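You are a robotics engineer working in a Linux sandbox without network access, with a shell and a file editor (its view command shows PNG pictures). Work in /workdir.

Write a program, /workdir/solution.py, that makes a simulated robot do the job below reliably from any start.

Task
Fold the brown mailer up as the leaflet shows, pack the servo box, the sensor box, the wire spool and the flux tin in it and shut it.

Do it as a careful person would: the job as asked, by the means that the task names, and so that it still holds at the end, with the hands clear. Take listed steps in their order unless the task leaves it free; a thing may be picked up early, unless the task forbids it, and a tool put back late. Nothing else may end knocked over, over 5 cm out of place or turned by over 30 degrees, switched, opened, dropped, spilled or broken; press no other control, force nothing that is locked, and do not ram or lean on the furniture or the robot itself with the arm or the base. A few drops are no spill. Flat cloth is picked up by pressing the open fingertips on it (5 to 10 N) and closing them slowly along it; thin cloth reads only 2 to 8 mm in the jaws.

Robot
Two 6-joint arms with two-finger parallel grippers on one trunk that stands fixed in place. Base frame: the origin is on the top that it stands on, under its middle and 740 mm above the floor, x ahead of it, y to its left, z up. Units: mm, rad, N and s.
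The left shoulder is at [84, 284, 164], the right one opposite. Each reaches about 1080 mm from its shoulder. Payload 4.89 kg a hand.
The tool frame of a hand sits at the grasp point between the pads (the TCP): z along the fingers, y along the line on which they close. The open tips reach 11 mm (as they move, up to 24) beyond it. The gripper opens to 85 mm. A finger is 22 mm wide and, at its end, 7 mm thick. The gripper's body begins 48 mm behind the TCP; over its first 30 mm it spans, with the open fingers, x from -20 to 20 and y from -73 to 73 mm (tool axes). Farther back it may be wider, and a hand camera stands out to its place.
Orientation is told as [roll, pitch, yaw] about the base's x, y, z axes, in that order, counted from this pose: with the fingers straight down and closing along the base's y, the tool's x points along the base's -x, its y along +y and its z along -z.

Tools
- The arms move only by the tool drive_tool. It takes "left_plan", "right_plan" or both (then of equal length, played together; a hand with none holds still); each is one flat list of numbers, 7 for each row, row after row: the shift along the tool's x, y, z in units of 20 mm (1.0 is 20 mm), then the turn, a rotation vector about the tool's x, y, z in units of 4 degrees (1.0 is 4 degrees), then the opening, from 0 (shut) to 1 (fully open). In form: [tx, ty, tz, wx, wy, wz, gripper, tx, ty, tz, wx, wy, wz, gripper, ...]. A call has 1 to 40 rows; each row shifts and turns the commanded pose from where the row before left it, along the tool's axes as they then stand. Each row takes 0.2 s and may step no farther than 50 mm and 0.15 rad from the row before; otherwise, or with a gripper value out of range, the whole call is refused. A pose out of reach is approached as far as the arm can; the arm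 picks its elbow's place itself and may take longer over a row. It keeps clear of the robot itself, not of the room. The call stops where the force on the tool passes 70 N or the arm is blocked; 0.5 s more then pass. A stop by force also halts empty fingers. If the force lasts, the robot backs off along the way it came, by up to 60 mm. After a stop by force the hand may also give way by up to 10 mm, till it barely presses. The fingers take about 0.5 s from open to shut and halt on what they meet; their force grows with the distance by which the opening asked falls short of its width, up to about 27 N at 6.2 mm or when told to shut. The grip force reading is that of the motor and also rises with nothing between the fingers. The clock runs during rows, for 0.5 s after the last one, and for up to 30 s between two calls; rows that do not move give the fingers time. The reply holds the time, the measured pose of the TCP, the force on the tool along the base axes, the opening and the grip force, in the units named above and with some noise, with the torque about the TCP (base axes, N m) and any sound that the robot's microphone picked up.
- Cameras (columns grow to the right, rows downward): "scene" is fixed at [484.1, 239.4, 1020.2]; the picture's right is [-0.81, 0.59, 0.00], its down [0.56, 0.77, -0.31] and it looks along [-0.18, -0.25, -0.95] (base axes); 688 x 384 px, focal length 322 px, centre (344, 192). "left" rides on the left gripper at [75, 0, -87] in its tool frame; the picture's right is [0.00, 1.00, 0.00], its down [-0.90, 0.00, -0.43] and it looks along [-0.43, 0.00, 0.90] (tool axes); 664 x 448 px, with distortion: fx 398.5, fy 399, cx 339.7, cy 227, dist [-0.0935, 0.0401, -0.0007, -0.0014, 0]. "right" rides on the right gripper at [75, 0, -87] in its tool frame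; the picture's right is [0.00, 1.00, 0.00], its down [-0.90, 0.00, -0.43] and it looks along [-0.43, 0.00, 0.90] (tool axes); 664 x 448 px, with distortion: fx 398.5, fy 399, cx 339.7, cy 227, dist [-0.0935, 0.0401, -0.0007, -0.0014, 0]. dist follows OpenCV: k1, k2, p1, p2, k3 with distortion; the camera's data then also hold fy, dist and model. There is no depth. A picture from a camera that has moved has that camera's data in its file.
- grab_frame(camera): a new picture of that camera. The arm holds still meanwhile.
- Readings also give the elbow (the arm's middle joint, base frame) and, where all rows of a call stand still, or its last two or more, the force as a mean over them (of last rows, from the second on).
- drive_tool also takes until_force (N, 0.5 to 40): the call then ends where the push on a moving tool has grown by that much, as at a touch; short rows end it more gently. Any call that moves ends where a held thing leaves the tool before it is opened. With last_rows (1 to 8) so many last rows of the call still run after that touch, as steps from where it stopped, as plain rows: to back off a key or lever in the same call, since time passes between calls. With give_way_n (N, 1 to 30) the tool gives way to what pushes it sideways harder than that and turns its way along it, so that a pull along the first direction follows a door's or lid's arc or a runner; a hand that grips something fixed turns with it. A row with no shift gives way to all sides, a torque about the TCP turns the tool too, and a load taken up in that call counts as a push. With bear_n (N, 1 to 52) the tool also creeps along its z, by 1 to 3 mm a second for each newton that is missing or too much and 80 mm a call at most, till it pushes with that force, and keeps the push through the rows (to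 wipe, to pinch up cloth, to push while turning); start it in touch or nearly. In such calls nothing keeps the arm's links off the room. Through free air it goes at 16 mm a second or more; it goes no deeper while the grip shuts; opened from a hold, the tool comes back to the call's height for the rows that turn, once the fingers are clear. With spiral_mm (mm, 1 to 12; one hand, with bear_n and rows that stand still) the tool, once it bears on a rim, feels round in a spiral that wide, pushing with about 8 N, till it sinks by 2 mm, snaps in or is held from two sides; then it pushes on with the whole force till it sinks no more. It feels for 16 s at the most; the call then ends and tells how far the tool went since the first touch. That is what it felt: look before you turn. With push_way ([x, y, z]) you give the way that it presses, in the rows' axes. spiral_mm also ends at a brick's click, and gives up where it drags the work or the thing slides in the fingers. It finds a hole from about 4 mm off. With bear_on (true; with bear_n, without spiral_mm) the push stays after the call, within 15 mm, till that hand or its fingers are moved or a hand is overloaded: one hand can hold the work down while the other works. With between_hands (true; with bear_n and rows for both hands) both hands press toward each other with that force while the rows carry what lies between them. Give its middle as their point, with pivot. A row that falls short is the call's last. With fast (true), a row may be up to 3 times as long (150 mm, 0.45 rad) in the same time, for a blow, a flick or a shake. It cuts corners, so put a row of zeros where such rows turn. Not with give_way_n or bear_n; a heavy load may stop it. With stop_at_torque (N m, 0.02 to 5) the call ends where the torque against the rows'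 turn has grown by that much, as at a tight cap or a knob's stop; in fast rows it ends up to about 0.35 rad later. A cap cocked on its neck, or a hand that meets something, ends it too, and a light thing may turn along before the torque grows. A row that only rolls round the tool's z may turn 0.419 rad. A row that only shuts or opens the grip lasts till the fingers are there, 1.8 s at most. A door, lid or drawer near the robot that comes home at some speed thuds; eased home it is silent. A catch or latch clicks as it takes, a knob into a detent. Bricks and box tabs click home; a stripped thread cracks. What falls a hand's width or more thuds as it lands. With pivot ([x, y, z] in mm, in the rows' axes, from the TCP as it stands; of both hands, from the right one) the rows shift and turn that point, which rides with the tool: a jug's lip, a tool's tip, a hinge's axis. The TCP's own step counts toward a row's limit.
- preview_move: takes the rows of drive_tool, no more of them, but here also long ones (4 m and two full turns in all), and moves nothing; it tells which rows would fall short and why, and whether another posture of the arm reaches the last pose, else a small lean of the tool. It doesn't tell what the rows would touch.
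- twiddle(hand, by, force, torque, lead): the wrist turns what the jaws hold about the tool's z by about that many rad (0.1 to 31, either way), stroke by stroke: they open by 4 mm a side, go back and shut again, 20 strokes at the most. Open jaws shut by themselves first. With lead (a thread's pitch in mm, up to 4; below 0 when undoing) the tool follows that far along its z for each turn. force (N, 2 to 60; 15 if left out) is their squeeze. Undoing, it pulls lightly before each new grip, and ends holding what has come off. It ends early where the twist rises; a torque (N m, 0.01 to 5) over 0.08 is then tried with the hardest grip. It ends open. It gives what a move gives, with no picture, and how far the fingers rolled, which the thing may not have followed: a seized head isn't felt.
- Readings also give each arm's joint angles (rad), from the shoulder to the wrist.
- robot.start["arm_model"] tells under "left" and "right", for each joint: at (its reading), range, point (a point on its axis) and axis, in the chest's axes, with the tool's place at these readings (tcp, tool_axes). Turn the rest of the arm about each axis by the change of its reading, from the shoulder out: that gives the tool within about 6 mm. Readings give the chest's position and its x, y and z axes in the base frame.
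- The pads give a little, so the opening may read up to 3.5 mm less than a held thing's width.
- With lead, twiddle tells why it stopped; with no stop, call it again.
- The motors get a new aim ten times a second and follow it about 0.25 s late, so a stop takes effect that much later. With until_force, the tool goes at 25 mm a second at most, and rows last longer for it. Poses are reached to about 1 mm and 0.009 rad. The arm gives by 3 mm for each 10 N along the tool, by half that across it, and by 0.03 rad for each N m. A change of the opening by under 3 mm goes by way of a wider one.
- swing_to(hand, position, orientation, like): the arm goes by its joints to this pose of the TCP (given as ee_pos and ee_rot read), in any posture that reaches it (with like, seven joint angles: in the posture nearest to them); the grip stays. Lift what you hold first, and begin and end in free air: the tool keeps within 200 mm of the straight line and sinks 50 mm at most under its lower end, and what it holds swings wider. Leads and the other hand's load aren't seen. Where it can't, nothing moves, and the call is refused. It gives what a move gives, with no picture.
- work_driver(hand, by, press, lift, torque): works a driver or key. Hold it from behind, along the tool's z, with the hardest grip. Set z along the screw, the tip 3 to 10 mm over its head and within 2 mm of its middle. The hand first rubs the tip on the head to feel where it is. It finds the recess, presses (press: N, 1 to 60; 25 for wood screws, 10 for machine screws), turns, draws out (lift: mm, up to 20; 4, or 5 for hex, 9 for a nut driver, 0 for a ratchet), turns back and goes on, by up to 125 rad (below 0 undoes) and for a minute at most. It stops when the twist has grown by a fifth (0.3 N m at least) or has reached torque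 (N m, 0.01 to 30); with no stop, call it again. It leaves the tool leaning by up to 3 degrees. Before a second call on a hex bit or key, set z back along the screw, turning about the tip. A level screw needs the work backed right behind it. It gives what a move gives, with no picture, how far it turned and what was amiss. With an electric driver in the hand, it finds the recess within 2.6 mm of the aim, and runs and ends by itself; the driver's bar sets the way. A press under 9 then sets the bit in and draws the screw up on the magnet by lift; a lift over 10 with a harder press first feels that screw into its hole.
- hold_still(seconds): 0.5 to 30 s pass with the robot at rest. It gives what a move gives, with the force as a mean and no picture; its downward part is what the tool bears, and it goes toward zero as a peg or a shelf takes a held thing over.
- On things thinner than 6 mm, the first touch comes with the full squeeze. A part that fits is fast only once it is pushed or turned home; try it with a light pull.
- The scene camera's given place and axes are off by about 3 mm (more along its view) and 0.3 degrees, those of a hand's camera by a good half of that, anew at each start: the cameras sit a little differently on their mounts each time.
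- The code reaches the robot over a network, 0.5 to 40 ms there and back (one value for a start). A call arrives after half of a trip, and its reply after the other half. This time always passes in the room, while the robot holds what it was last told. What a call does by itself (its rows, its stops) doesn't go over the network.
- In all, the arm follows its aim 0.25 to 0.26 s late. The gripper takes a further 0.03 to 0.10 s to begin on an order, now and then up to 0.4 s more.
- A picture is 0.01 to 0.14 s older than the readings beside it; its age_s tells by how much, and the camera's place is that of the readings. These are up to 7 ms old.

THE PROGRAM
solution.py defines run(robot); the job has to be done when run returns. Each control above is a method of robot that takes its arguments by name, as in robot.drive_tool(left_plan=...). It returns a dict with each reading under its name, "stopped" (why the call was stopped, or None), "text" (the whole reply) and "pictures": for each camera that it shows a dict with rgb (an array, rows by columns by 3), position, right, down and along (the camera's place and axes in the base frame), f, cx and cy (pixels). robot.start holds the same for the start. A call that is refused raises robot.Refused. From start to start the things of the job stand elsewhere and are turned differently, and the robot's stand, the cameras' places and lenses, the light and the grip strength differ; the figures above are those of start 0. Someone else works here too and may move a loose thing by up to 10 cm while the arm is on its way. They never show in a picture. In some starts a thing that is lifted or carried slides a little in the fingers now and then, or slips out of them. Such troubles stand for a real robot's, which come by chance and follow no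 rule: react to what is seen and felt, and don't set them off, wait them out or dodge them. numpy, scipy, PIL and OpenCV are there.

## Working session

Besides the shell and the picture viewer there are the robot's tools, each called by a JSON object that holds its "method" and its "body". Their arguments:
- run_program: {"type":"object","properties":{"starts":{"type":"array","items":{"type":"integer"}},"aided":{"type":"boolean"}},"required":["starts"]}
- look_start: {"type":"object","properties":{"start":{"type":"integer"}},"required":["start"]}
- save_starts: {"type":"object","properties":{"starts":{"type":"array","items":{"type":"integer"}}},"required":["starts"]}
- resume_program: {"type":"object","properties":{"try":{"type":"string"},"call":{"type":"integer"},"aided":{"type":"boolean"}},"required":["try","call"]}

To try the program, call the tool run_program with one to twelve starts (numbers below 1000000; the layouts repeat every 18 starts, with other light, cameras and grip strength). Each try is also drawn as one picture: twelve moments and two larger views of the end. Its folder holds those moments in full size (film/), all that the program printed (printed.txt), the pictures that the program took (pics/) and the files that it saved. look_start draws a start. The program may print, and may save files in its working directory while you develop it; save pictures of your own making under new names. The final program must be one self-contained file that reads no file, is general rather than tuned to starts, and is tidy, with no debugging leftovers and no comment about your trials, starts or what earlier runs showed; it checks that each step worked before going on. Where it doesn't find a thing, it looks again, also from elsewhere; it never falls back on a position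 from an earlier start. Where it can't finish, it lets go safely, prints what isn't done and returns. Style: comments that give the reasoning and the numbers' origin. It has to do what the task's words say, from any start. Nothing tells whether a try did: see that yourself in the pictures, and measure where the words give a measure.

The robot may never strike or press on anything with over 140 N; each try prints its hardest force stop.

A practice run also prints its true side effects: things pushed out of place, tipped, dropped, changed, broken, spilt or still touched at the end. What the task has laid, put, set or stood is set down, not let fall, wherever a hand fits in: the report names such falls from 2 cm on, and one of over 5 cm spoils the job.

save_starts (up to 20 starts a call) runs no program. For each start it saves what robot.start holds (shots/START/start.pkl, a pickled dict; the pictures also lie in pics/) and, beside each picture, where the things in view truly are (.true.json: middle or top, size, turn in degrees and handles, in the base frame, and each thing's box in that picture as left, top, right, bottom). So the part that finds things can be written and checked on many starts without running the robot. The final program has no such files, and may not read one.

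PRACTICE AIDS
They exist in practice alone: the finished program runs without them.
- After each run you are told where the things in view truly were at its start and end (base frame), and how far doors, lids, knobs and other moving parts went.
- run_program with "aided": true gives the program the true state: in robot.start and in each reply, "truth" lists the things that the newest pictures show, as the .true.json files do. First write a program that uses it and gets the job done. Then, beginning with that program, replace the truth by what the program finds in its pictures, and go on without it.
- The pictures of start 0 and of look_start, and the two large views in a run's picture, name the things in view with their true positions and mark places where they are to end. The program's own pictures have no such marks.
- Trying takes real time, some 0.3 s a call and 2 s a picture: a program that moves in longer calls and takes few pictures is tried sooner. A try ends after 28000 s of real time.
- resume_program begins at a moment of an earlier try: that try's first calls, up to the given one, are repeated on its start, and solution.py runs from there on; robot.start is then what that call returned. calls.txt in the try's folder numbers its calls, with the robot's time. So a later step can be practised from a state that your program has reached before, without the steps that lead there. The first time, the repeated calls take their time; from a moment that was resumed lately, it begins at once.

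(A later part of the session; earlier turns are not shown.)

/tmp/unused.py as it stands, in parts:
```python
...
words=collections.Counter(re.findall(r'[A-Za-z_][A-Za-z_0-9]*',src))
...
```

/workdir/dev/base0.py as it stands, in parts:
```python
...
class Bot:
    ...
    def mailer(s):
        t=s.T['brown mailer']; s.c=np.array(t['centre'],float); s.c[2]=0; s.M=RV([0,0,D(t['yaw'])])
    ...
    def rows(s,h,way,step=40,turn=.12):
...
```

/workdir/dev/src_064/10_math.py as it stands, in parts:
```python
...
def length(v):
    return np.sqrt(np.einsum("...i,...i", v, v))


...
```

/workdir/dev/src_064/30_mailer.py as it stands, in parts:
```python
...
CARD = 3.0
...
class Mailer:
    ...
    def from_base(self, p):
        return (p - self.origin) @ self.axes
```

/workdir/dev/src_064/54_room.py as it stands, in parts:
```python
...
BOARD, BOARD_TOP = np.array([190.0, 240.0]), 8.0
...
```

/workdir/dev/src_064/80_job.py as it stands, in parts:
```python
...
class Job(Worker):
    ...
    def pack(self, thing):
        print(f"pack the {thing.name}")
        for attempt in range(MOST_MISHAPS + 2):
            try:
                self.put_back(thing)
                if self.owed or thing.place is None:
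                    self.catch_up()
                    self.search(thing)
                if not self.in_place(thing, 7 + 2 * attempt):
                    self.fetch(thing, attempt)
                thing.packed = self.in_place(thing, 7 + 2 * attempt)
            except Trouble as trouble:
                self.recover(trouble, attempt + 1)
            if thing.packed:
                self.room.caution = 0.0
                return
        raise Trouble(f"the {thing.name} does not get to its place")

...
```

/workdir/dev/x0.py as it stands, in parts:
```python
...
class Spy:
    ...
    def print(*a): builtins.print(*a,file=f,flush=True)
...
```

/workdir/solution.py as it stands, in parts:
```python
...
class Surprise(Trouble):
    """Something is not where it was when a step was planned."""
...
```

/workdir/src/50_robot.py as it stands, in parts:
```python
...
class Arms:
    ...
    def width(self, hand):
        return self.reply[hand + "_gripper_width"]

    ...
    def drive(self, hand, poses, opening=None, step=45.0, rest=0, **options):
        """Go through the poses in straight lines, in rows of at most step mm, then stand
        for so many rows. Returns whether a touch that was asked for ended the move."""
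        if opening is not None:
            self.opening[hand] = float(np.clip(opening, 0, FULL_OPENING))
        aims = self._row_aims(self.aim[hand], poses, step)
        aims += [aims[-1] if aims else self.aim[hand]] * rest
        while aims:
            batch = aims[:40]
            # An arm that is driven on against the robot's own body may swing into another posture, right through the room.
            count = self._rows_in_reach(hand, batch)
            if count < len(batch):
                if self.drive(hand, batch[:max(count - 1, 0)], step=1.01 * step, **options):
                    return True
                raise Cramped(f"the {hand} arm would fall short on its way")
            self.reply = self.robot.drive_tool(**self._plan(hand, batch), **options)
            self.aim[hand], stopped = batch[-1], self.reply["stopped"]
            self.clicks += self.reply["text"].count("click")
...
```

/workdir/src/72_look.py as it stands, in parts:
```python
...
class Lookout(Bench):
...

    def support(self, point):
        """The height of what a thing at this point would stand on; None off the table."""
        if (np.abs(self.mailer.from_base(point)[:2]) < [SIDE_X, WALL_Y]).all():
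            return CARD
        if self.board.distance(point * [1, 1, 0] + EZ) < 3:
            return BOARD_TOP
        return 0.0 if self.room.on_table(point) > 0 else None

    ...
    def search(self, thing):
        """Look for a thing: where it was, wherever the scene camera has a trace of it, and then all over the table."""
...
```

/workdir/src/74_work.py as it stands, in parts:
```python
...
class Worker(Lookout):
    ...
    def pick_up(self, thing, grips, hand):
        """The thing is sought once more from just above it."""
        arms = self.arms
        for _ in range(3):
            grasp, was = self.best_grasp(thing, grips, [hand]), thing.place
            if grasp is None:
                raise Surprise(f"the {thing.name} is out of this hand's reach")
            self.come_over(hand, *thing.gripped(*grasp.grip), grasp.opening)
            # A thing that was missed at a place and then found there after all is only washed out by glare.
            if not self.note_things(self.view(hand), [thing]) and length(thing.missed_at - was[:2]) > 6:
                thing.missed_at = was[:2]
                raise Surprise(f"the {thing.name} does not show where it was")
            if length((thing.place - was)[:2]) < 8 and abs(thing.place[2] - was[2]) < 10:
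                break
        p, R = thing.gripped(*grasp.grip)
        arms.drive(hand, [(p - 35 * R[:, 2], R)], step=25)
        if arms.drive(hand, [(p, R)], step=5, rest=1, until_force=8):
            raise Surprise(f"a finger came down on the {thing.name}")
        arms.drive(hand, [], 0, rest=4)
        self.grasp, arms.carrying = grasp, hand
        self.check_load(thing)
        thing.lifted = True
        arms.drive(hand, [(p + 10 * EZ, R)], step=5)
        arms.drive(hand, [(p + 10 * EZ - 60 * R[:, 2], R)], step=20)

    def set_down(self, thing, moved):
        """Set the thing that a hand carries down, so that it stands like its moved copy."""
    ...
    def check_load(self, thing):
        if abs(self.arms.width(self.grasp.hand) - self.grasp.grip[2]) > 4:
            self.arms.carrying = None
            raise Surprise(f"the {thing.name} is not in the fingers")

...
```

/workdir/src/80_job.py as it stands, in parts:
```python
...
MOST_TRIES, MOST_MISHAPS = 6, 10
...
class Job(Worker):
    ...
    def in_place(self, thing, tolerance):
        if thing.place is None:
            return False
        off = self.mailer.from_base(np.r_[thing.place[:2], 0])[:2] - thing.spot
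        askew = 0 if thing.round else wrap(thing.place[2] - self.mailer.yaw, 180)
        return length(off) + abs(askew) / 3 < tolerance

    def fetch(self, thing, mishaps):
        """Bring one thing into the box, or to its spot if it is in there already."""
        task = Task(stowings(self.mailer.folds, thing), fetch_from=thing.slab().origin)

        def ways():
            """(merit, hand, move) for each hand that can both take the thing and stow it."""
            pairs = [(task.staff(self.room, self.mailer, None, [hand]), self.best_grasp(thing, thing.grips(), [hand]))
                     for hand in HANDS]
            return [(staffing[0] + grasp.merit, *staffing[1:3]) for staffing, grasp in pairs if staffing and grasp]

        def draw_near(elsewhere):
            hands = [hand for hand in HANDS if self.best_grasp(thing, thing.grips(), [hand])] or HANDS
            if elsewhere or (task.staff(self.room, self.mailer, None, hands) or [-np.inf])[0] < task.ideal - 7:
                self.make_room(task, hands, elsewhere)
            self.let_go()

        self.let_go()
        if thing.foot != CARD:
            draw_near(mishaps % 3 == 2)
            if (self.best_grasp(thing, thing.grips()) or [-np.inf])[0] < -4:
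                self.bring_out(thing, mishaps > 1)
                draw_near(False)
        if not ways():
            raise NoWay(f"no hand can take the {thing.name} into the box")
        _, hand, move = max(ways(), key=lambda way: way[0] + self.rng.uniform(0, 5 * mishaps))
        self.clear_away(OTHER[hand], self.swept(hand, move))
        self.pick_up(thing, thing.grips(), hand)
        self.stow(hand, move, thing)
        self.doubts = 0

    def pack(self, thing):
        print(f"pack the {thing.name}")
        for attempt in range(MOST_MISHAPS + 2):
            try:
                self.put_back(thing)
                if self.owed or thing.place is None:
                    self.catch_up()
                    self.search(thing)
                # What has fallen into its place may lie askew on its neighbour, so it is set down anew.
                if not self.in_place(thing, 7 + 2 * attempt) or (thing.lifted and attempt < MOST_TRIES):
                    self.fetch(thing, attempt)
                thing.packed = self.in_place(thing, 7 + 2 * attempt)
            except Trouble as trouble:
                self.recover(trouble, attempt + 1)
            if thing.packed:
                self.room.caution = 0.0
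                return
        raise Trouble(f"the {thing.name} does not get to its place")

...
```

```bash
cd /workdir && sed -n '/^\[689/,/^\[725/p' runs/068_start139/log.txt | cut -c1-170; dev/rows.sh 068_start139 689 725 | cut -c1-150; echo; sed -n '/^\[716/,/^\[771/p' runs/068_start128/log.txt | cut -c1-190;  dev/rows.sh 068_start128 716 772 | cut -c1-150; echo; sed -n '/^\[594/,/^\[719/p' runs/068_start129/log.txt | grep -v judge | cut -c1-170; grep -n "def stowings" -A22 src/60_moves.py; grep -n "def comfort" -A6 src/*.py; grep -n "def standing" -A6 src/*.py
```

```text
[689 t1025] (INJECT slip)
[689 t1025] (TRUE sensor box [ 0.2 22.3 12. ] 180 face 0 )
[692 t1027]       judge [692] left match 0.90 stray 0.01 sig [0.9 0.9 0.5] [] 0.0s
[692 t1027]     look err [-1.4  1.3 -0.5]  
[695 t1031]     things 695 right sens MISSED wire [ 0.5 -0.8  0.   0. ] flux [ 0.6 -2.2  0.  -0.5]
[698 t1033]     things 698 right sens MISSED wire [ 0.6 -0.4  0.   0. ] flux [ 0.4 -1.9  0.  -0.5]
[701 t1037]     things 701 left sens [-0.1  0.   0.2 -0.5] in box at [ 0.6 20.8 12. ] 0 wire MISSED flux MISSED
[704 t1045]     things 704 left sens [ 0.5  0.1  0.2 -0.5] in box at [ 0.6 20.8 12. ] 0
[715 t1054]     glance m0.96 s0.01 moved [ 0.6 -1.5  0. ] err [ 0.2  0.9 -0.5] w+=48(-48) BAD
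[715 t1054]     slide_in 2.5 [-0.9  0.4 21.7]
[725 t1064]     things 725 left sens [ 0.3 -0.7  0.2 -0.5] in box at [-0.3 27.8 12. ] 0
 #689 r t1025 [  0.5 -48.1 138.3] F [ 0.1 -0.1  0.1] w70.1  H [-0.2 -0.2 -0.3] [-0.3  1.5] 0   
[689 t1025] (INJECT slip)
[689 t1025] (TRUE sensor box [ 0.2 22.3 12. ] 180 face 0 )
 #691 l t1027 [-40.3 117.1 322.1] F [0.4 0.2 0.1] w36.5  H [ 0.3 -0.5 -0.1] [-0.3  1.5] 0   
[692 t1027]     look err [-1.4  1.3 -0.5]  
 #694 r t1031 [438.2 -16.4 333.8] F [ 0.3 -0.1  0.1] w70.1  H [ 0.4 -0.7  0.1] [ 1.4 -1.3] 0   
[695 t1031]     things 695 right sens MISSED wire [ 0.5 -0.8  0.   0. ] flux [ 0.6 -2.2  0.  -0.5]
 #697 r t1033 [368.7 -15.6 320.7] F [-0.8  0.1 -0.4] w70.1  H [-0.4 -0.9 -0.5] [ 1.4 -1.3] 0   
[698 t1033]     things 698 right sens MISSED wire [ 0.6 -0.4  0.   0. ] flux [ 0.4 -1.9  0.  -0.5]
 #700 l t1037 [-55.8 -24.9 316.7] F [-0.  -0.5  0. ] w36.5  H [ 0.6 -0.6 -0.9] [ 1.4 -1.3] 0   
[701 t1037]     things 701 left sens [-0.1  0.   0.2 -0.5] in box at [ 0.6 20.8 12. ] 0 wire MISSED flux MISSED
 #703 l t1045 [  1.4  19.5 128.3] F [-0.2  0.1 -0.1] w70.3  H [-1.  -0.8  0.4] [ 1.4 -1.3] 0   
[704 t1045]     things 704 left sens [ 0.5  0.1  0.2 -0.5] in box at [ 0.6 20.8 12. ] 0
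 #706 l t1047 [ 2.6 19.7 63.3] F [ 0.7 -0.3 -0.1] w70.3  H [ 0.6 -0.4  0.1] [ 1.4 -1.3] 0   
 #708 l t1049 [ 2.4 18.9 28.9] F [ 0.6 -0.2 -0.5] w70.3  H [0.6 0.  0.3] [ 1.4 -1.3] 0   
 #709 l t1050 [ 2.4 18.8 29.3] F [ 0.  -0.2  0.2] w48.7  H [-0.2 -0.3  0.7] [ 1.4 -1.3] 0   
 #710 l t1051 [ 2.2 18.6 38.6] F [-1.3  0.8 -0.7] w48.7  H [-1.1  0.2  0. ] [ 1.4 -1.3] 0   
 #712 l t1052 [ 2.4 18.8 98.2] F [ 0.2  0.6 -0.2] w48.7  H [ 0.2 -0.1  0.1] [ 1.4 -1.3] 0   
 #714 l t1054 [  0.3  22.6 138.7] F [-0.1  0.1  0.2] w48.7  H [-0.4 -0.5  0.3] [ 1.4 -1.3] 0   
[715 t1054]     glance m0.96 s0.01 moved [ 0.6 -1.5  0. ] err [ 0.2  0.9 -0.5] w+=48(-48) BAD
[715 t1054]     slide_in 2.5 [-0.9  0.4 21.7]
 #717 l t1055 [ 0.8 26.6 99.1] F [-0.9  0.6 -0.6] w48.7  H [0.2 1.3 0.2] [-0.2 -0.9] 0   
 #719 l t1058 [-0.7 26.1 37.1] F [-0.5  0.8 -0.7] w48.7  H [ 0.2 -0.8  0.3] [-0.2 -0.9] 0   
 #720 l t1060 [-0.6 25.7 33.9] F [ 0.1 -0.5  0.7] w48.7  H [-0.1  0.3 -0.5] [-0.2 -0.9] 0  stopped in row 4 (left hand): the force on the tool changed
 #721 l t1061 [-0.6 25.7 33.8] F [-0.1 -0.  -0.1] w56.9  H [ 0.6 -1.  -1. ] [-0.2 -0.9] 0   
 #722 l t1062 [-0.4 25.9 42.6] F [-1.5  0.2  0.8] w56.9  H [ 0.4 -0.2 -0.3] [-0.2 -0.9] 0   
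 #724 l t1064 [ -0.5  27.4 138.6] F [0.  0.2 0.5] w56.9  H [ 0.5 -0.8  0.8] [-0.2 -0.9] 0   
[725 t1064]     things 725 left sens [ 0.3 -0.7  0.2 -0.5] in box at [-0.3 27.8 12. ] 0
[725 t1064] pack the wire spool

[716 t968]     things 716 right wire [ 1.2 -0.7  0.   0. ] in box at [-52.5 -29.1  12. ] -62 flux [-1.1  1.2  0.  -0.5]
[716 t968] (no hand can take the wire spool into the box)
[716 t968] (TRUE wire spool [-50.3 -28.7  12. ] 180 face 1 )
[719 t972]       judge [719] right match 0.96 stray 0.00 sig [0.8 0.8 0.5] [0.0, 0.0, 0.0, 1.3] 0.1s
[719 t972]     look err [-2.  -1.  -0.6] back=87(+0) o+=90(+0) t+=94(-4) i+=90(+0) 
[722 t976]     things 722 right wire [-0.5  0.1  0.   0. ] in box at [-52.5 -29.1  12. ] -62 flux [-1.2  1.4  0.  -0.5]
[727 t981]     things 727 left wire [ 0.3 -0.8  0.   0. ] in box at [-52.5 -29.1  12. ] -62
[738 t994]     glance m0.06 s0.47 moved [0. 0. 0.] err [ -0.2 -37.9   0.4]  BAD
[742 t998]       judge [741] left match 0.06 stray 0.54 sig [5.7 5.4 2.5] [] 0.7s
[746 t1001]       judge [741, 745] right match 1.00 stray 0.00 sig [10. 10.  4.] [] 2.8s
[750 t1006]       judge [741, 745, 749] right match 0.02 stray 0.89 sig [5.7 5.4 2.5] [] 1.9s
[750 t1006]     LOOK FAILED the mailer cannot be made out
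[750 t1006] (the mailer cannot be made out)
[765 t1026] (TRUE wire spool [142.2 296.4 411. ] 179 face 1 )
[767 t1031] (there is no free spot for the wire spool)
[771 t1044] (TRUE wire spool [142.3 295.4 500. ] 179 face 1 )
[716 t968]     things 716 right wire [ 1.2 -0.7  0.   0. ] in box at [-52.5 -29.1  12. ] -62 flux [-1.1  1.2  0.  -0.5]
[716 t968] (no hand can take the wire spool into the box)
[716 t968] (TRUE wire spool [-50.3 -28.7  12. ] 180 face 1 )
 #718 r t972 [ -3.5 -79.1 335.3] F [ 0.2  0.1 -0.3] w70.2  H [ 0.6  0.9 -0.7] [1.8 1. ] 1   
[719 t972]     look err [-2.  -1.  -0.6] back=87(+0) o+=90(+0) t+=94(-4) i+=90(+0) 
 #721 r t976 [-60.8 -47.7 333.1] F [-0.3  0.2 -0.1] w70.2  H [-0.7  1.1 -0.8] [2. 1.] 1   
[722 t976]     things 722 right wire [-0.5  0.1  0.   0. ] in box at [-52.5 -29.1  12. ] -62 flux [-1.2  1.4  0.  -0.5]
 #724 r t978 [ -33.2 -177.1  439.4] F [-0.4 -0.8 -0.6] w70.2  H [-0.5 -0.9  0.3] [2. 1.] 1   
 #726 l t981 [-51.  -29.9 129.9] F [ 0.2 -0.6 -0.3] w58.0  H [ 0.9 -0.2 -0.1] [2. 1.] 1   
[727 t981]     things 727 left wire [ 0.3 -0.8  0.   0. ] in box at [-52.5 -29.1  12. ] -62
 #729 l t982 [-50.8 -28.3  64.3] F [-0.5 -0.6  0. ] w58.0  H [ 0.2 -0.5 -0.1] [2. 1.] 1   
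 #731 l t985 [-50.8 -28.2  28.5] F [-1.  -0.6  0.6] w58.0  H [-0.8 -0.6 -0.3] [2. 1.] 1   
 #732 l t991 [-50.5 -28.2  29.5] F [-0.3 -0.3  3.3] w40.6  H [ 0.1 -0.8 -0.2] [3.5 9.4] -0   
 #733 l t992 [-50.  -28.2  38.8] F [-0.5 -0.3 -2.1] w40.6  H [ 0.2 -0.   0.4] [4.3 8.9] -0   
 #735 l t993 [-50.  -28.1  97.4] F [-0.4 -0.2 -2.8] w40.6  H [0.1 0.  0. ] [3.5 9.4] -0   
 #737 l t994 [-53.5  -0.  136.7] F [-0.1  0.  -0.9] w40.6  H [-0.1 -0.2 -0.7] [ 0.4 37.9] -0   
[738 t994]     glance m0.06 s0.47 moved [0. 0. 0.] err [ -0.2 -37.9   0.4]  BAD
 #740 l t998 [-49.8 109.3 320.9] F [-0.2  0.2 -1.1] w40.6  H [-0.7 -0.2 -0.3] [12.4 76.1] -60 18  
 #744 r t1001 [ -2.6 -77.4 322.3] F [ 0.1  0.3 -0.2] w70.2  H [-1.2 -0.1 -0.3] [13.8 75. ] -61 18  
 #748 r t1006 [-118.6   34.9  314.1] F [ 0.  -0.7 -0. ] w70.2  H [ 1.  -0.3 -1.2] [151.5 330.2] -99 18  
[750 t1006]     LOOK FAILED the mailer cannot be made out
[750 t1006] (the mailer cannot be made out)
 #752 l t1012 [-301.5  161.2  427.6] F [-0.4 -0.3 -0.4] w40.6  H [-0.2  0.9  0.1] [-306.5  226.2] 60 1  
 #754 r t1015 [ 180.3 -121.6  430.8] F [-0.3  0.6 -0.5] w70.2  H [ 0.7  0.5 -1.2] [-306.5  226.2] 60 1  
 #755 l t1016 [-301.4  161.1  428. ] F [-0.1 -0.  -1.4] w40.6  H [-0.2  1.2 -0.9] [-306.5  226.2] 60 1  
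 #758 r t1019 [ 366.6 -398.4  452.8] F [-0.5 -0.5  0.1] w70.2  H [ 0.1  0.8 -1.9] [-306.5  226.2] 60 1  
 #761 r t1023 [  63.8 -223.   448.1] F [-0.5 -0.4 -0.4] w70.2  H [-0.1 -0.1 -2.6] [-306.5  226.2] 60 1  
 #764 r t1026 [-115.8 -103.2  370.3] F [-0.5  0.1 -0.1] w70.2  H [-0.1 -0.1 -1.9] [-306.5  226.2] 60 1  
[765 t1026] (TRUE wire spool [142.2 296.4 411. ] 179 face 1 )
 #767 r t1031 [622.6 173.7 417.3] F [-0.4  0.7  0.2] w70.2  H [-0.1  0.3 -1.2] [101.3 345.7] 96 1  
[767 t1031] (there is no free spot for the wire spool)
 #769 l t1042 [143.1 296.3 446.9] F [-0.5 -0.3 -1.8] w40.6  H [0.1 0.  1.3] [101.2 346.7] 96 1  
 #771 l t1044 [144.2 294.9 517.3] F [-1.1  0.5 -1.6] w40.6  H [ 0.3 -0.2 -0.1] [101.4 344.7] 96 1  
[771 t1044] (TRUE wire spool [142.3 295.4 500. ] 179 face 1 )
[771 t1044] (there is no free spot for the wire spool)

[594 t821] (INJECT slip)
[594 t821] (TRUE sensor box [ 1.  -8.1 30. ] 180 face 0 )
[597 t823]     look err [-2.3  3.9  0.4]  BAD
[600 t826]     things 600 left sens MISSED wire [-0.5  1.4  0.   0. ] flux [-0.6  1.2  0.  -0.5]
[603 t829]     things 603 left sens MISSED wire [-0.7  0.6  0.   0. ] flux [-1.4  0.2  0.  -0.5]
[606 t836]     things 606 right sens MISSED wire MISSED flux MISSED
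[607 t836]     things 607 scene sens [ -7.2  -7.3   0.8 -18.5] in box at [ 1.3 -6.9 30. ] -0
[610 t837]     things 610 right sens MISSED in box at [ 1.3 -6.9 30. ] -0 wire MISSED flux MISSED
[613 t839]     things 613 left sens MISSED in box at [ 1.3 -6.9 30. ] -0 wire [-1.   0.9  0.   0. ] flux MISSED
[616 t842]     things 616 left sens [ -3.3  -7.7   0.8 -18.5] in box at [ 1.3 -6.9 30. ] -0 wire MISSED flux [-1.7  0.3  0.  -0.5]
[621 t849]     things 621 left sens MISSED in box at [ 1.3 -6.9 30. ] -0
[621 t849] (the sensor box does not show where it was)
[626 t856] (TRUE sensor box [  3.6 -10.8  30. ] 180 face 0 )
[629 t860]     look err [-2.   2.5  0.1] back=88(-0) o-=90(+0) t-=90(-0) i-=89(+1) 
[632 t862]     things 632 right sens [ -4.4   8.2  -0.1 -18.5] in box at [ 1.3 -6.9 30. ] -0 wire MISSED flux MISSED
[635 t866]     things 635 left sens MISSED in box at [ 1.3 -6.9 30. ] -0
[635 t866] (the sensor box does not show where it was)
[635 t866] (TRUE sensor box [ 3.3 -9.4 30. ] 180 face 0 )
[638 t869]     look err [-2.1  2.5  0.1] back=88(-0) o-=90(+0) t-=90(-0) i-=89(+1) 
[641 t872]     things 641 left sens [ -2.7  -3.9   0.8 -18.5] in box at [ 1.3 -6.9 30. ] -0 wire MISSED flux MISSED
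[646 t876]     things 646 left sens MISSED in box at [ 1.3 -6.9 30. ] -0
[646 t876] (the sensor box does not show where it was)
[651 t883] (TRUE sensor box [ 3.5 -9.4 30. ] 180 face 0 )
[654 t887]     look err [-1.9  2.4  0.1] back=88(-0) o-=90(+0) t-=90(-0) i-=89(+1) 
[657 t890]     things 657 right sens MISSED in box at [ 1.3 -6.9 30. ] -0 wire MISSED flux MISSED
[660 t891]     things 660 left sens MISSED in box at [ 1.3 -6.9 30. ] -0 wire [-0.9  0.9  0.   0. ] flux [-1.4  0.3  0.  -0.5]
[663 t894]     things 663 right sens [ -3.9   8.5  -0.1 -18.5] in box at [ 1.3 -6.9 30. ] -0 wire MISSED flux MISSED
[666 t900]     things 666 right sens MISSED in box at [ 1.3 -6.9 30. ] -0
[666 t900] (the sensor box does not show where it was)
[666 t900] (TRUE sensor box [ 3.2 -9.3 30. ] 180 face 0 )
[669 t906]     look err [ 1.3  2.4 -0.2] back=88(-0) o-=90(+0) t-=90(-0) i-=90(+0) 
[672 t909]     things 672 right sens MISSED in box at [ 1.3 -6.9 30. ] 0 wire MISSED flux MISSED
[674 t910]     things 674 left sens MISSED in box at [ 1.3 -6.9 30. ] 0 wire [-0.9  0.9  0.   0. ] flux [-1.8  0.3  0.  -0.5]
[677 t912]     things 677 right sens [ -4.3   8.9  -0.1 -18.5] in box at [ 1.3 -6.9 30. ] 0 wire MISSED flux MISSED
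[682 t918]     things 682 left sens MISSED in box at [ 1.3 -6.9 30. ] 0
[693 t926]     glance m1.00 s0.04 moved [1.  1.9 0.3] err [0.7 0.3 0.1]  
[693 t926]     slide_in -14.0 [-6.9 -0.1  0.5]
[703 t936]     things 703 left sens MISSED in box at [ 1.7 17.6 30. ] -0
[706 t940]     things 706 left sens MISSED in box at [ 1.7 17.6 30. ] -0 wire MISSED flux MISSED
[709 t943]     things 709 left sens MISSED in box at [ 1.7 17.6 30. ] -0 wire [0.2 0.3 0.  0. ] flux [-0.2 -0.3  0.  -0.5]
[712 t951]     things 712 left sens MISSED in box at [ 1.7 17.6 30. ] -0 wire MISSED flux MISSED
[713 t951]     things 713 scene sens MISSED in box at [ 1.7 17.6 30. ] -0
[716 t954]     things 716 left sens MISSED in box at [ 1.7 17.6 30. ] -0 wire [-0.9  0.7  0.   0. ] flux [-1.5  0.3  0.  -0.5]
[719 t956]     things 719 right sens [  1.8   0.7  -1.3 -18.5] in box at [ 1.7 17.6 30. ] -0 wire MISSED flux [-0.9 -0.5  0.  -0.5]
465:def stowings(folds, thing):
466-    """Ways to lower a thing, held GRIP_HEIGHT above its foot, to its spot on the floor. Where the lid stands too
467-    close, the hand leans a little to the front; fingers that close from front and back then need more room there."""
468-    moves = []
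469-    for camera, lean in itertools.product((0, 180) if thing.round else (90, -90), (0, 4) if thing.round else (0, 4, 8)):
470-        R = turn(EX, lean) @ tool_axes(camera)
471-        foot = np.array([*thing.spot, CARD + thing.size[1] / 2 * np.sin(np.radians(lean))]) + 0.8 * lean * thing.round * EY
472-        key = foot - (GRIP_HEIGHT + tip_reach(thing.width)) * R[:, 2], R, folds
473-        moves.append(Move([backed_off(key, by * EZ) for by in (110, 70, 8, 0)], thing.width + 7, cost=lean / 3, snug=10.0))
474-    return moves
475-
476-
477-def tilted(p, R, s):
478-    """A pose that rides along as the mailer is tipped by 8 degrees to lift one side flap off the table."""
479-    edge, tip = np.array([-s * SIDE_X, 0, 0]), turn(-s * EY, 8)
480-    return edge + (p - edge) @ tip.T, tip @ R
481-
482-
483-LEEWAY = 6.0  # card gives way by this much without harm
484-
485-
486-def passable(slack):
487-    """Which moves keep their due gap from the card. If none does, those that come nearest have to serve."""
src/60_moves.py:637:def comfort(slack):
src/60_moves.py-638-    """A merit for slack: none of it rules a way out, more than 15 mm brings nothing more."""
src/60_moves.py-639-    return np.where(slack > 0, np.minimum(slack - 15, 0) / 3, -np.inf)
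src/60_moves.py-640-
src/60_moves.py-641-
src/60_moves.py-642-
src/30_mailer.py:135:def standing(slabs):
src/30_mailer.py-136-    """Those panels that stand up in a hand's way."""
src/30_mailer.py-137-    return {name: slab for name, slab in slabs.items()
src/30_mailer.py-138-            if slab.axes[2, 2] < np.cos(np.radians(STARTED)) or slab.corners()[:, 2].max() > 0.8 * WALL_HEIGHT}
src/30_mailer.py-139-
src/30_mailer.py-140-
src/30_mailer.py-141-def rim_points(folds, spacing=40):
--
src/56_fit.py:120:    def standing_out(self, eye):
src/56_fit.py-121-        return np.isinf(card_met(eye, self.inset[None], *self.frames)[0])
src/56_fit.py-122-
src/56_fit.py-123-    def doubts(self, eye, shown):
src/56_fit.py-124-        """From 0 to 1 for each rival: how little a picture from there would tell about it."""
src/56_fit.py-125-        return np.exp(-((self.standing_out(eye) & shown(self.spots)) @ self.owners) / 3)
src/56_fit.py-126-
```

```bash
cd /workdir && python3 - <<'E'
import glob,re,collections
H=collections.defaultdict(list)
for f in glob.glob('runs/05[5-8]*/rows.txt')+glob.glob('runs/06[238]*/rows.txt'):
    cur=None; last={}
    for l in open(f):
        m=re.search(r'\] pack the (\w+)',l)
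        if m: cur=m[1]
        if 'wing' in l and l.startswith('['): cur=None
        m=re.match(r' #\d+ (\w) t\d+ \[(.*?)\].* w([\d.]+)',l)
        if m and cur:
            w=float(m[3]); z=float(m[2].split()[2]); p=last.get(m[1])
            if p and abs(p[1]-z)<3 and z<50 and p[0]-w>4: H[cur].append(w)
            last[m[1]]=(w,z)
for k,v in H.items(): print(k,sorted(collections.Counter(round(x*2)/2 for x in v).items()))
E
cat > /tmp/e.py <<'E'
from dev.sub import *
f='src/80_job.py'
sub(f,'''                # What has fallen into its place may lie askew on its neighbour, so it is set down anew.
                if not self.in_place(thing, 7 + 2 * attempt) or (thing.lifted and attempt < MOST_TRIES):
''','''                if not self.in_place(thing, 7 + 2 * attempt):
''')
sub(f,'''        if thing.place is None:
            return False
        off =''','''        if thing.place is None or thing.foot != CARD:
            return False
        off =''')
sub(f,"        if thing.foot != CARD:\n            draw_near","        if thing.foot in (0, BOARD_TOP):\n            draw_near")
f='src/72_look.py'
sub(f,'''            return CARD
''','''            below = [thing for thing in self.things if thing.packed and self.overlies(point, thing)]
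            return CARD + max((thing.height for thing in below), default=0)
''')
sub(f,'''    def support(self, point):''','''    def overlies(self, point, thing):
        """Whether a point is too close to a packed thing for another one to stand on the floor with its middle there."""
        off = np.abs(self.mailer.from_base(point)[:2] - thing.spot)
        return (length(off) - thing.width / 2 if thing.round else max(off - thing.size[:2] / 2)) < 6

    def support(self, point):''')
E
PYTHONPATH=. python3 /tmp/e.py; grep -n "CARD\b.*=\|BOARD_TOP.*=" src/30_mailer.py src/54_room.py | head -4; grep -n "^def length" -A3 src/10_math.py
```

```text
servo [(0.0, 3), (35.0, 2), (35.5, 1), (50.5, 3), (51.0, 33), (51.5, 16), (52.0, 1)]
sensor [(0.0, 3), (33.0, 3), (33.5, 3), (48.5, 8), (49.0, 38), (49.5, 16), (51.0, 1)]
wire [(0.0, 1), (37.5, 27), (38.0, 33), (38.5, 1), (40.5, 1)]
flux [(0.0, 2), (38.5, 11), (39.0, 33), (39.5, 2)]
src/30_mailer.py:52:CARD = 3.0
src/54_room.py:5:BOARD, BOARD_TOP = np.array([190.0, 240.0]), 8.0
63:def length(v):
64-    return np.sqrt(np.einsum("...i,...i", v, v))
65-
66-
```

```bash
cd /workdir && cat > /tmp/e.py <<'E'
from dev.sub import *
f='src/74_work.py'
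sub(f,'''        self.check_load(thing)
        thing.lifted = True
''','''        self.check_load(thing)
        if arms.width(hand) > grasp.grip[2] + CARD / 2:  # the pads give, so a thing alone never reads wider than it is
            arms.carrying = None
            raise Surprise(f"the fingers caught a wall along with the {thing.name}")
        thing.lifted = True
''')
f='src/50_robot.py'
sub(f,"# An arm that is driven on against the robot's own body may swing into another posture, right through the room.","# Nothing tells which way the links of an arm go that is driven on toward poses which it cannot reach.")
E
PYTHONPATH=. python3 /tmp/e.py; ./build.sh; awk 'length>130' solution.py; python3 /tmp/unused.py | head -4; timeout 250 dev/dry.sh 3.12 14.12; diff dev/solution_064.py solution.py; cp solution.py dev/solution_069.py; cp -r src dev/src_069
```

```text
never loaded ['run', '_']
doubt {'axes', 'hand'}
doubt {'axes', 'hand'}
lines 3340 >130: 0 >140: 0 max 130
== 3.12: slides 6 troubles 0 trees 0  END t=1030 cpu=26 pics=96
== 14.12: slides 9 troubles 0 trees 3  END t=1011 cpu=40 pics=86
603a604,612
> SHORTFALL = 15.0  # mm by which a hand may miss its aim
> 
> 
> def extent(poses):
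>     """How far some poses lead from the first one, in mm; a turn counts as at 100 mm from its axis."""
>     (p, R), (places, axes) = poses[0], map(np.array, zip(*poses))
>     return (length(places - p) + 100 * Rotation.from_matrix(R.T @ axes).magnitude()).max()
> 
> 
643a653,658
>             # Nothing tells which way the links of an arm go that is driven on toward poses which it cannot reach.
>             count = self._rows_in_reach(hand, batch)
>             if count < len(batch):
>                 if self.drive(hand, batch[:max(count - 1, 0)], step=1.01 * step, **options):
>                     return True
>                 raise Cramped(f"the {hand} arm would fall short on its way")
648c663
<             if not stopped and length(self.pose(hand)[0] - self.aim[hand][0]) < 15 + 0.5 * length(self.force(hand)):
---
>             if not stopped and length(self.pose(hand)[0] - self.aim[hand][0]) < SHORTFALL + 0.5 * length(self.force(hand)):
672a688,697
>     def _rows_in_reach(self, hand, aims):
>         """How many of some aims the robot says that the arm can follow. A slight lapse does not count."""
>         if extent([self.aim[hand]] + aims) < SHORTFALL:
>             return len(aims)
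>         text = self.robot.preview_move(**self._plan(hand, aims))["text"]
>         listed, miss = re.search(r"fall short: row ([\d, ]+)", text), re.search(r"short by ([\d.]+) mm", text)
>         rows = [int(row) - 1 for row in re.findall(r"\d+", listed[1])] if listed else []
>         slight = not rows or (miss and float(miss[1]) + extent(aims[rows[0]:rows[-1] + 1]) < SHORTFALL)
>         return len(aims) if slight else rows[0]
> 
1306a1332,1334
> Face = collections.namedtuple("Face", "size hue saturation rings")
> 
> 
1308,1309c1336,1337
<     """A small box or a round thing, known by its colour: a hue and a least saturation in the plane of a
<     View's two ratios. Its marks are rings of points that have to show that colour, or must not."""
---
>     """A small box or a round thing, known by the colour of the face that lies up: a hue and a least saturation in the plane
>     of a View's two ratios, or no hue for bare metal. Its marks are rings of points that have to show that colour, or must not."""
1311,1313c1339,1340
<     def __init__(self, name, size, hue, saturation, spot, rings=()):
<         self.name, self.size, self.hue, self.saturation, self.spot = name, np.array(size, float), hue, saturation, spot
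<         self.round, self.width, self.height = bool(rings), size[0], size[2]
---
>     def __init__(self, name, spot, *faces):
>         self.name, self.spot, self.faces = name, spot, faces
1314a1342,1347
>         self.lifted = False  # and not set down since: outside the fingers it has fallen, and may lie any way up
>         self.lay(faces[0])
> 
>     def lay(self, face):
>         self.face, (size, self.hue, self.saturation, rings) = face, face
>         self.size, self.round, self.width, self.height = np.array(size, float), bool(rings), size[0], size[2]
1320a1354
>         return self
1343a1378,1380
>         if self.hue is None:  # it mirrors the ceiling, which is pale
>             grey = ramp(np.hypot(a, b), 1.3 * self.saturation, self.saturation)
>             return (grey * ramp(view.light - np.median(view.light), 0, 0.2) * view.free).astype(np.float32)
1376a1414,1419
>     def sightings(self, view, support):
>         """(score, place, foot, face) for each face that may lie up. A face without a label is more easily mistaken."""
>         for i, face in enumerate(self.faces if self.lifted else [self.face]):
>             score, place, foot = copy.copy(self).lay(face).sought(view, support)
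>             yield score - (0.15 if i else 0), place, foot, face
> 
1400,1403c1443,1452
<     return [Thing("servo box", (52, 36, 18), (58, 32), 0.22, (0, -19)),
<             Thing("sensor box", (50, 34, 17), (180, 24), 0.42, (0, 24)),
<             Thing("wire spool", (38, 38, 18), (-99, 13), 0.55, (-51, 1), [(11.5, -1), (16.3, 1), (21, -1)]),
<             Thing("flux tin", (39, 39, 17), (-42, 17), 0.33, (51, 1), [(15.2, 1), (18.2, -1)])]
---
>     def box(size, hue, saturation):
>         return Face(size, hue, saturation, ()), Face((size[0], size[2], size[1]), hue, saturation, ())
> 
>     spool = Face((38, 38, 18), (-99, 13), 0.55, [(11.5, -1), (16.3, 1), (21, -1)])
>     tin = Face((39, 39, 17), (-42, 17), 0.33, [(15.2, 1), (18.2, -1)])
>     plain = [(9, 1), (15.5, 1), (17, 1), (22, -1)]  # the undersides have no label
>     return [Thing("servo box", (0, -19), *box((52, 36, 18), (58, 32), 0.22)),
>             Thing("sensor box", (0, 24), *box((50, 34, 17), (180, 24), 0.42)),
>             Thing("wire spool", (-51, 1), spool, spool._replace(rings=plain)),
>             Thing("flux tin", (51, 1), tin, Face(tin.size, None, 0.14, plain))]
2498a2548,2552
>     def overlies(self, point, thing):
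>         """Whether a point is too close to a packed thing for another one to stand on the floor with its middle there."""
>         off = np.abs(self.mailer.from_base(point)[:2] - thing.spot)
>         return (length(off) - thing.width / 2 if thing.round else max(off - thing.size[:2] / 2)) < 6
> 
2502c2556,2557
<             return CARD
---
>             below = [thing for thing in self.things if thing.packed and self.overlies(point, thing)]
>             return CARD + max((thing.height for thing in below), default=0)
2511c2566
<             score, place, foot = thing.sought(view, self.support)
---
>             score, place, foot, face = max(thing.sightings(view, self.support), key=lambda sighting: sighting[0])
2516c2571
<                 found.append(thing)
---
>                 found.append(thing.lay(face))
2878a2934,2937
>         if arms.width(hand) > grasp.grip[2] + CARD / 2:  # the pads give, so a thing alone never reads wider than it is
>             arms.carrying = None
>             raise Surprise(f"the fingers caught a wall along with the {thing.name}")
>         thing.lifted = True
2894c2953
<         arms.carrying, thing.place, thing.foot = None, moved.place, moved.foot
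---
>         arms.carrying, thing.lifted, thing.place, thing.foot = None, False, moved.place, moved.foot
2981c3040
<         arms.carrying = None
---
>         arms.carrying, thing.lifted = None, False
3195c3254
<         if thing.place is None:
---
>         if thing.place is None or thing.foot != CARD:
3218c3277
<         if thing.foot != CARD:
---
>         if thing.foot in (0, BOARD_TOP):
```

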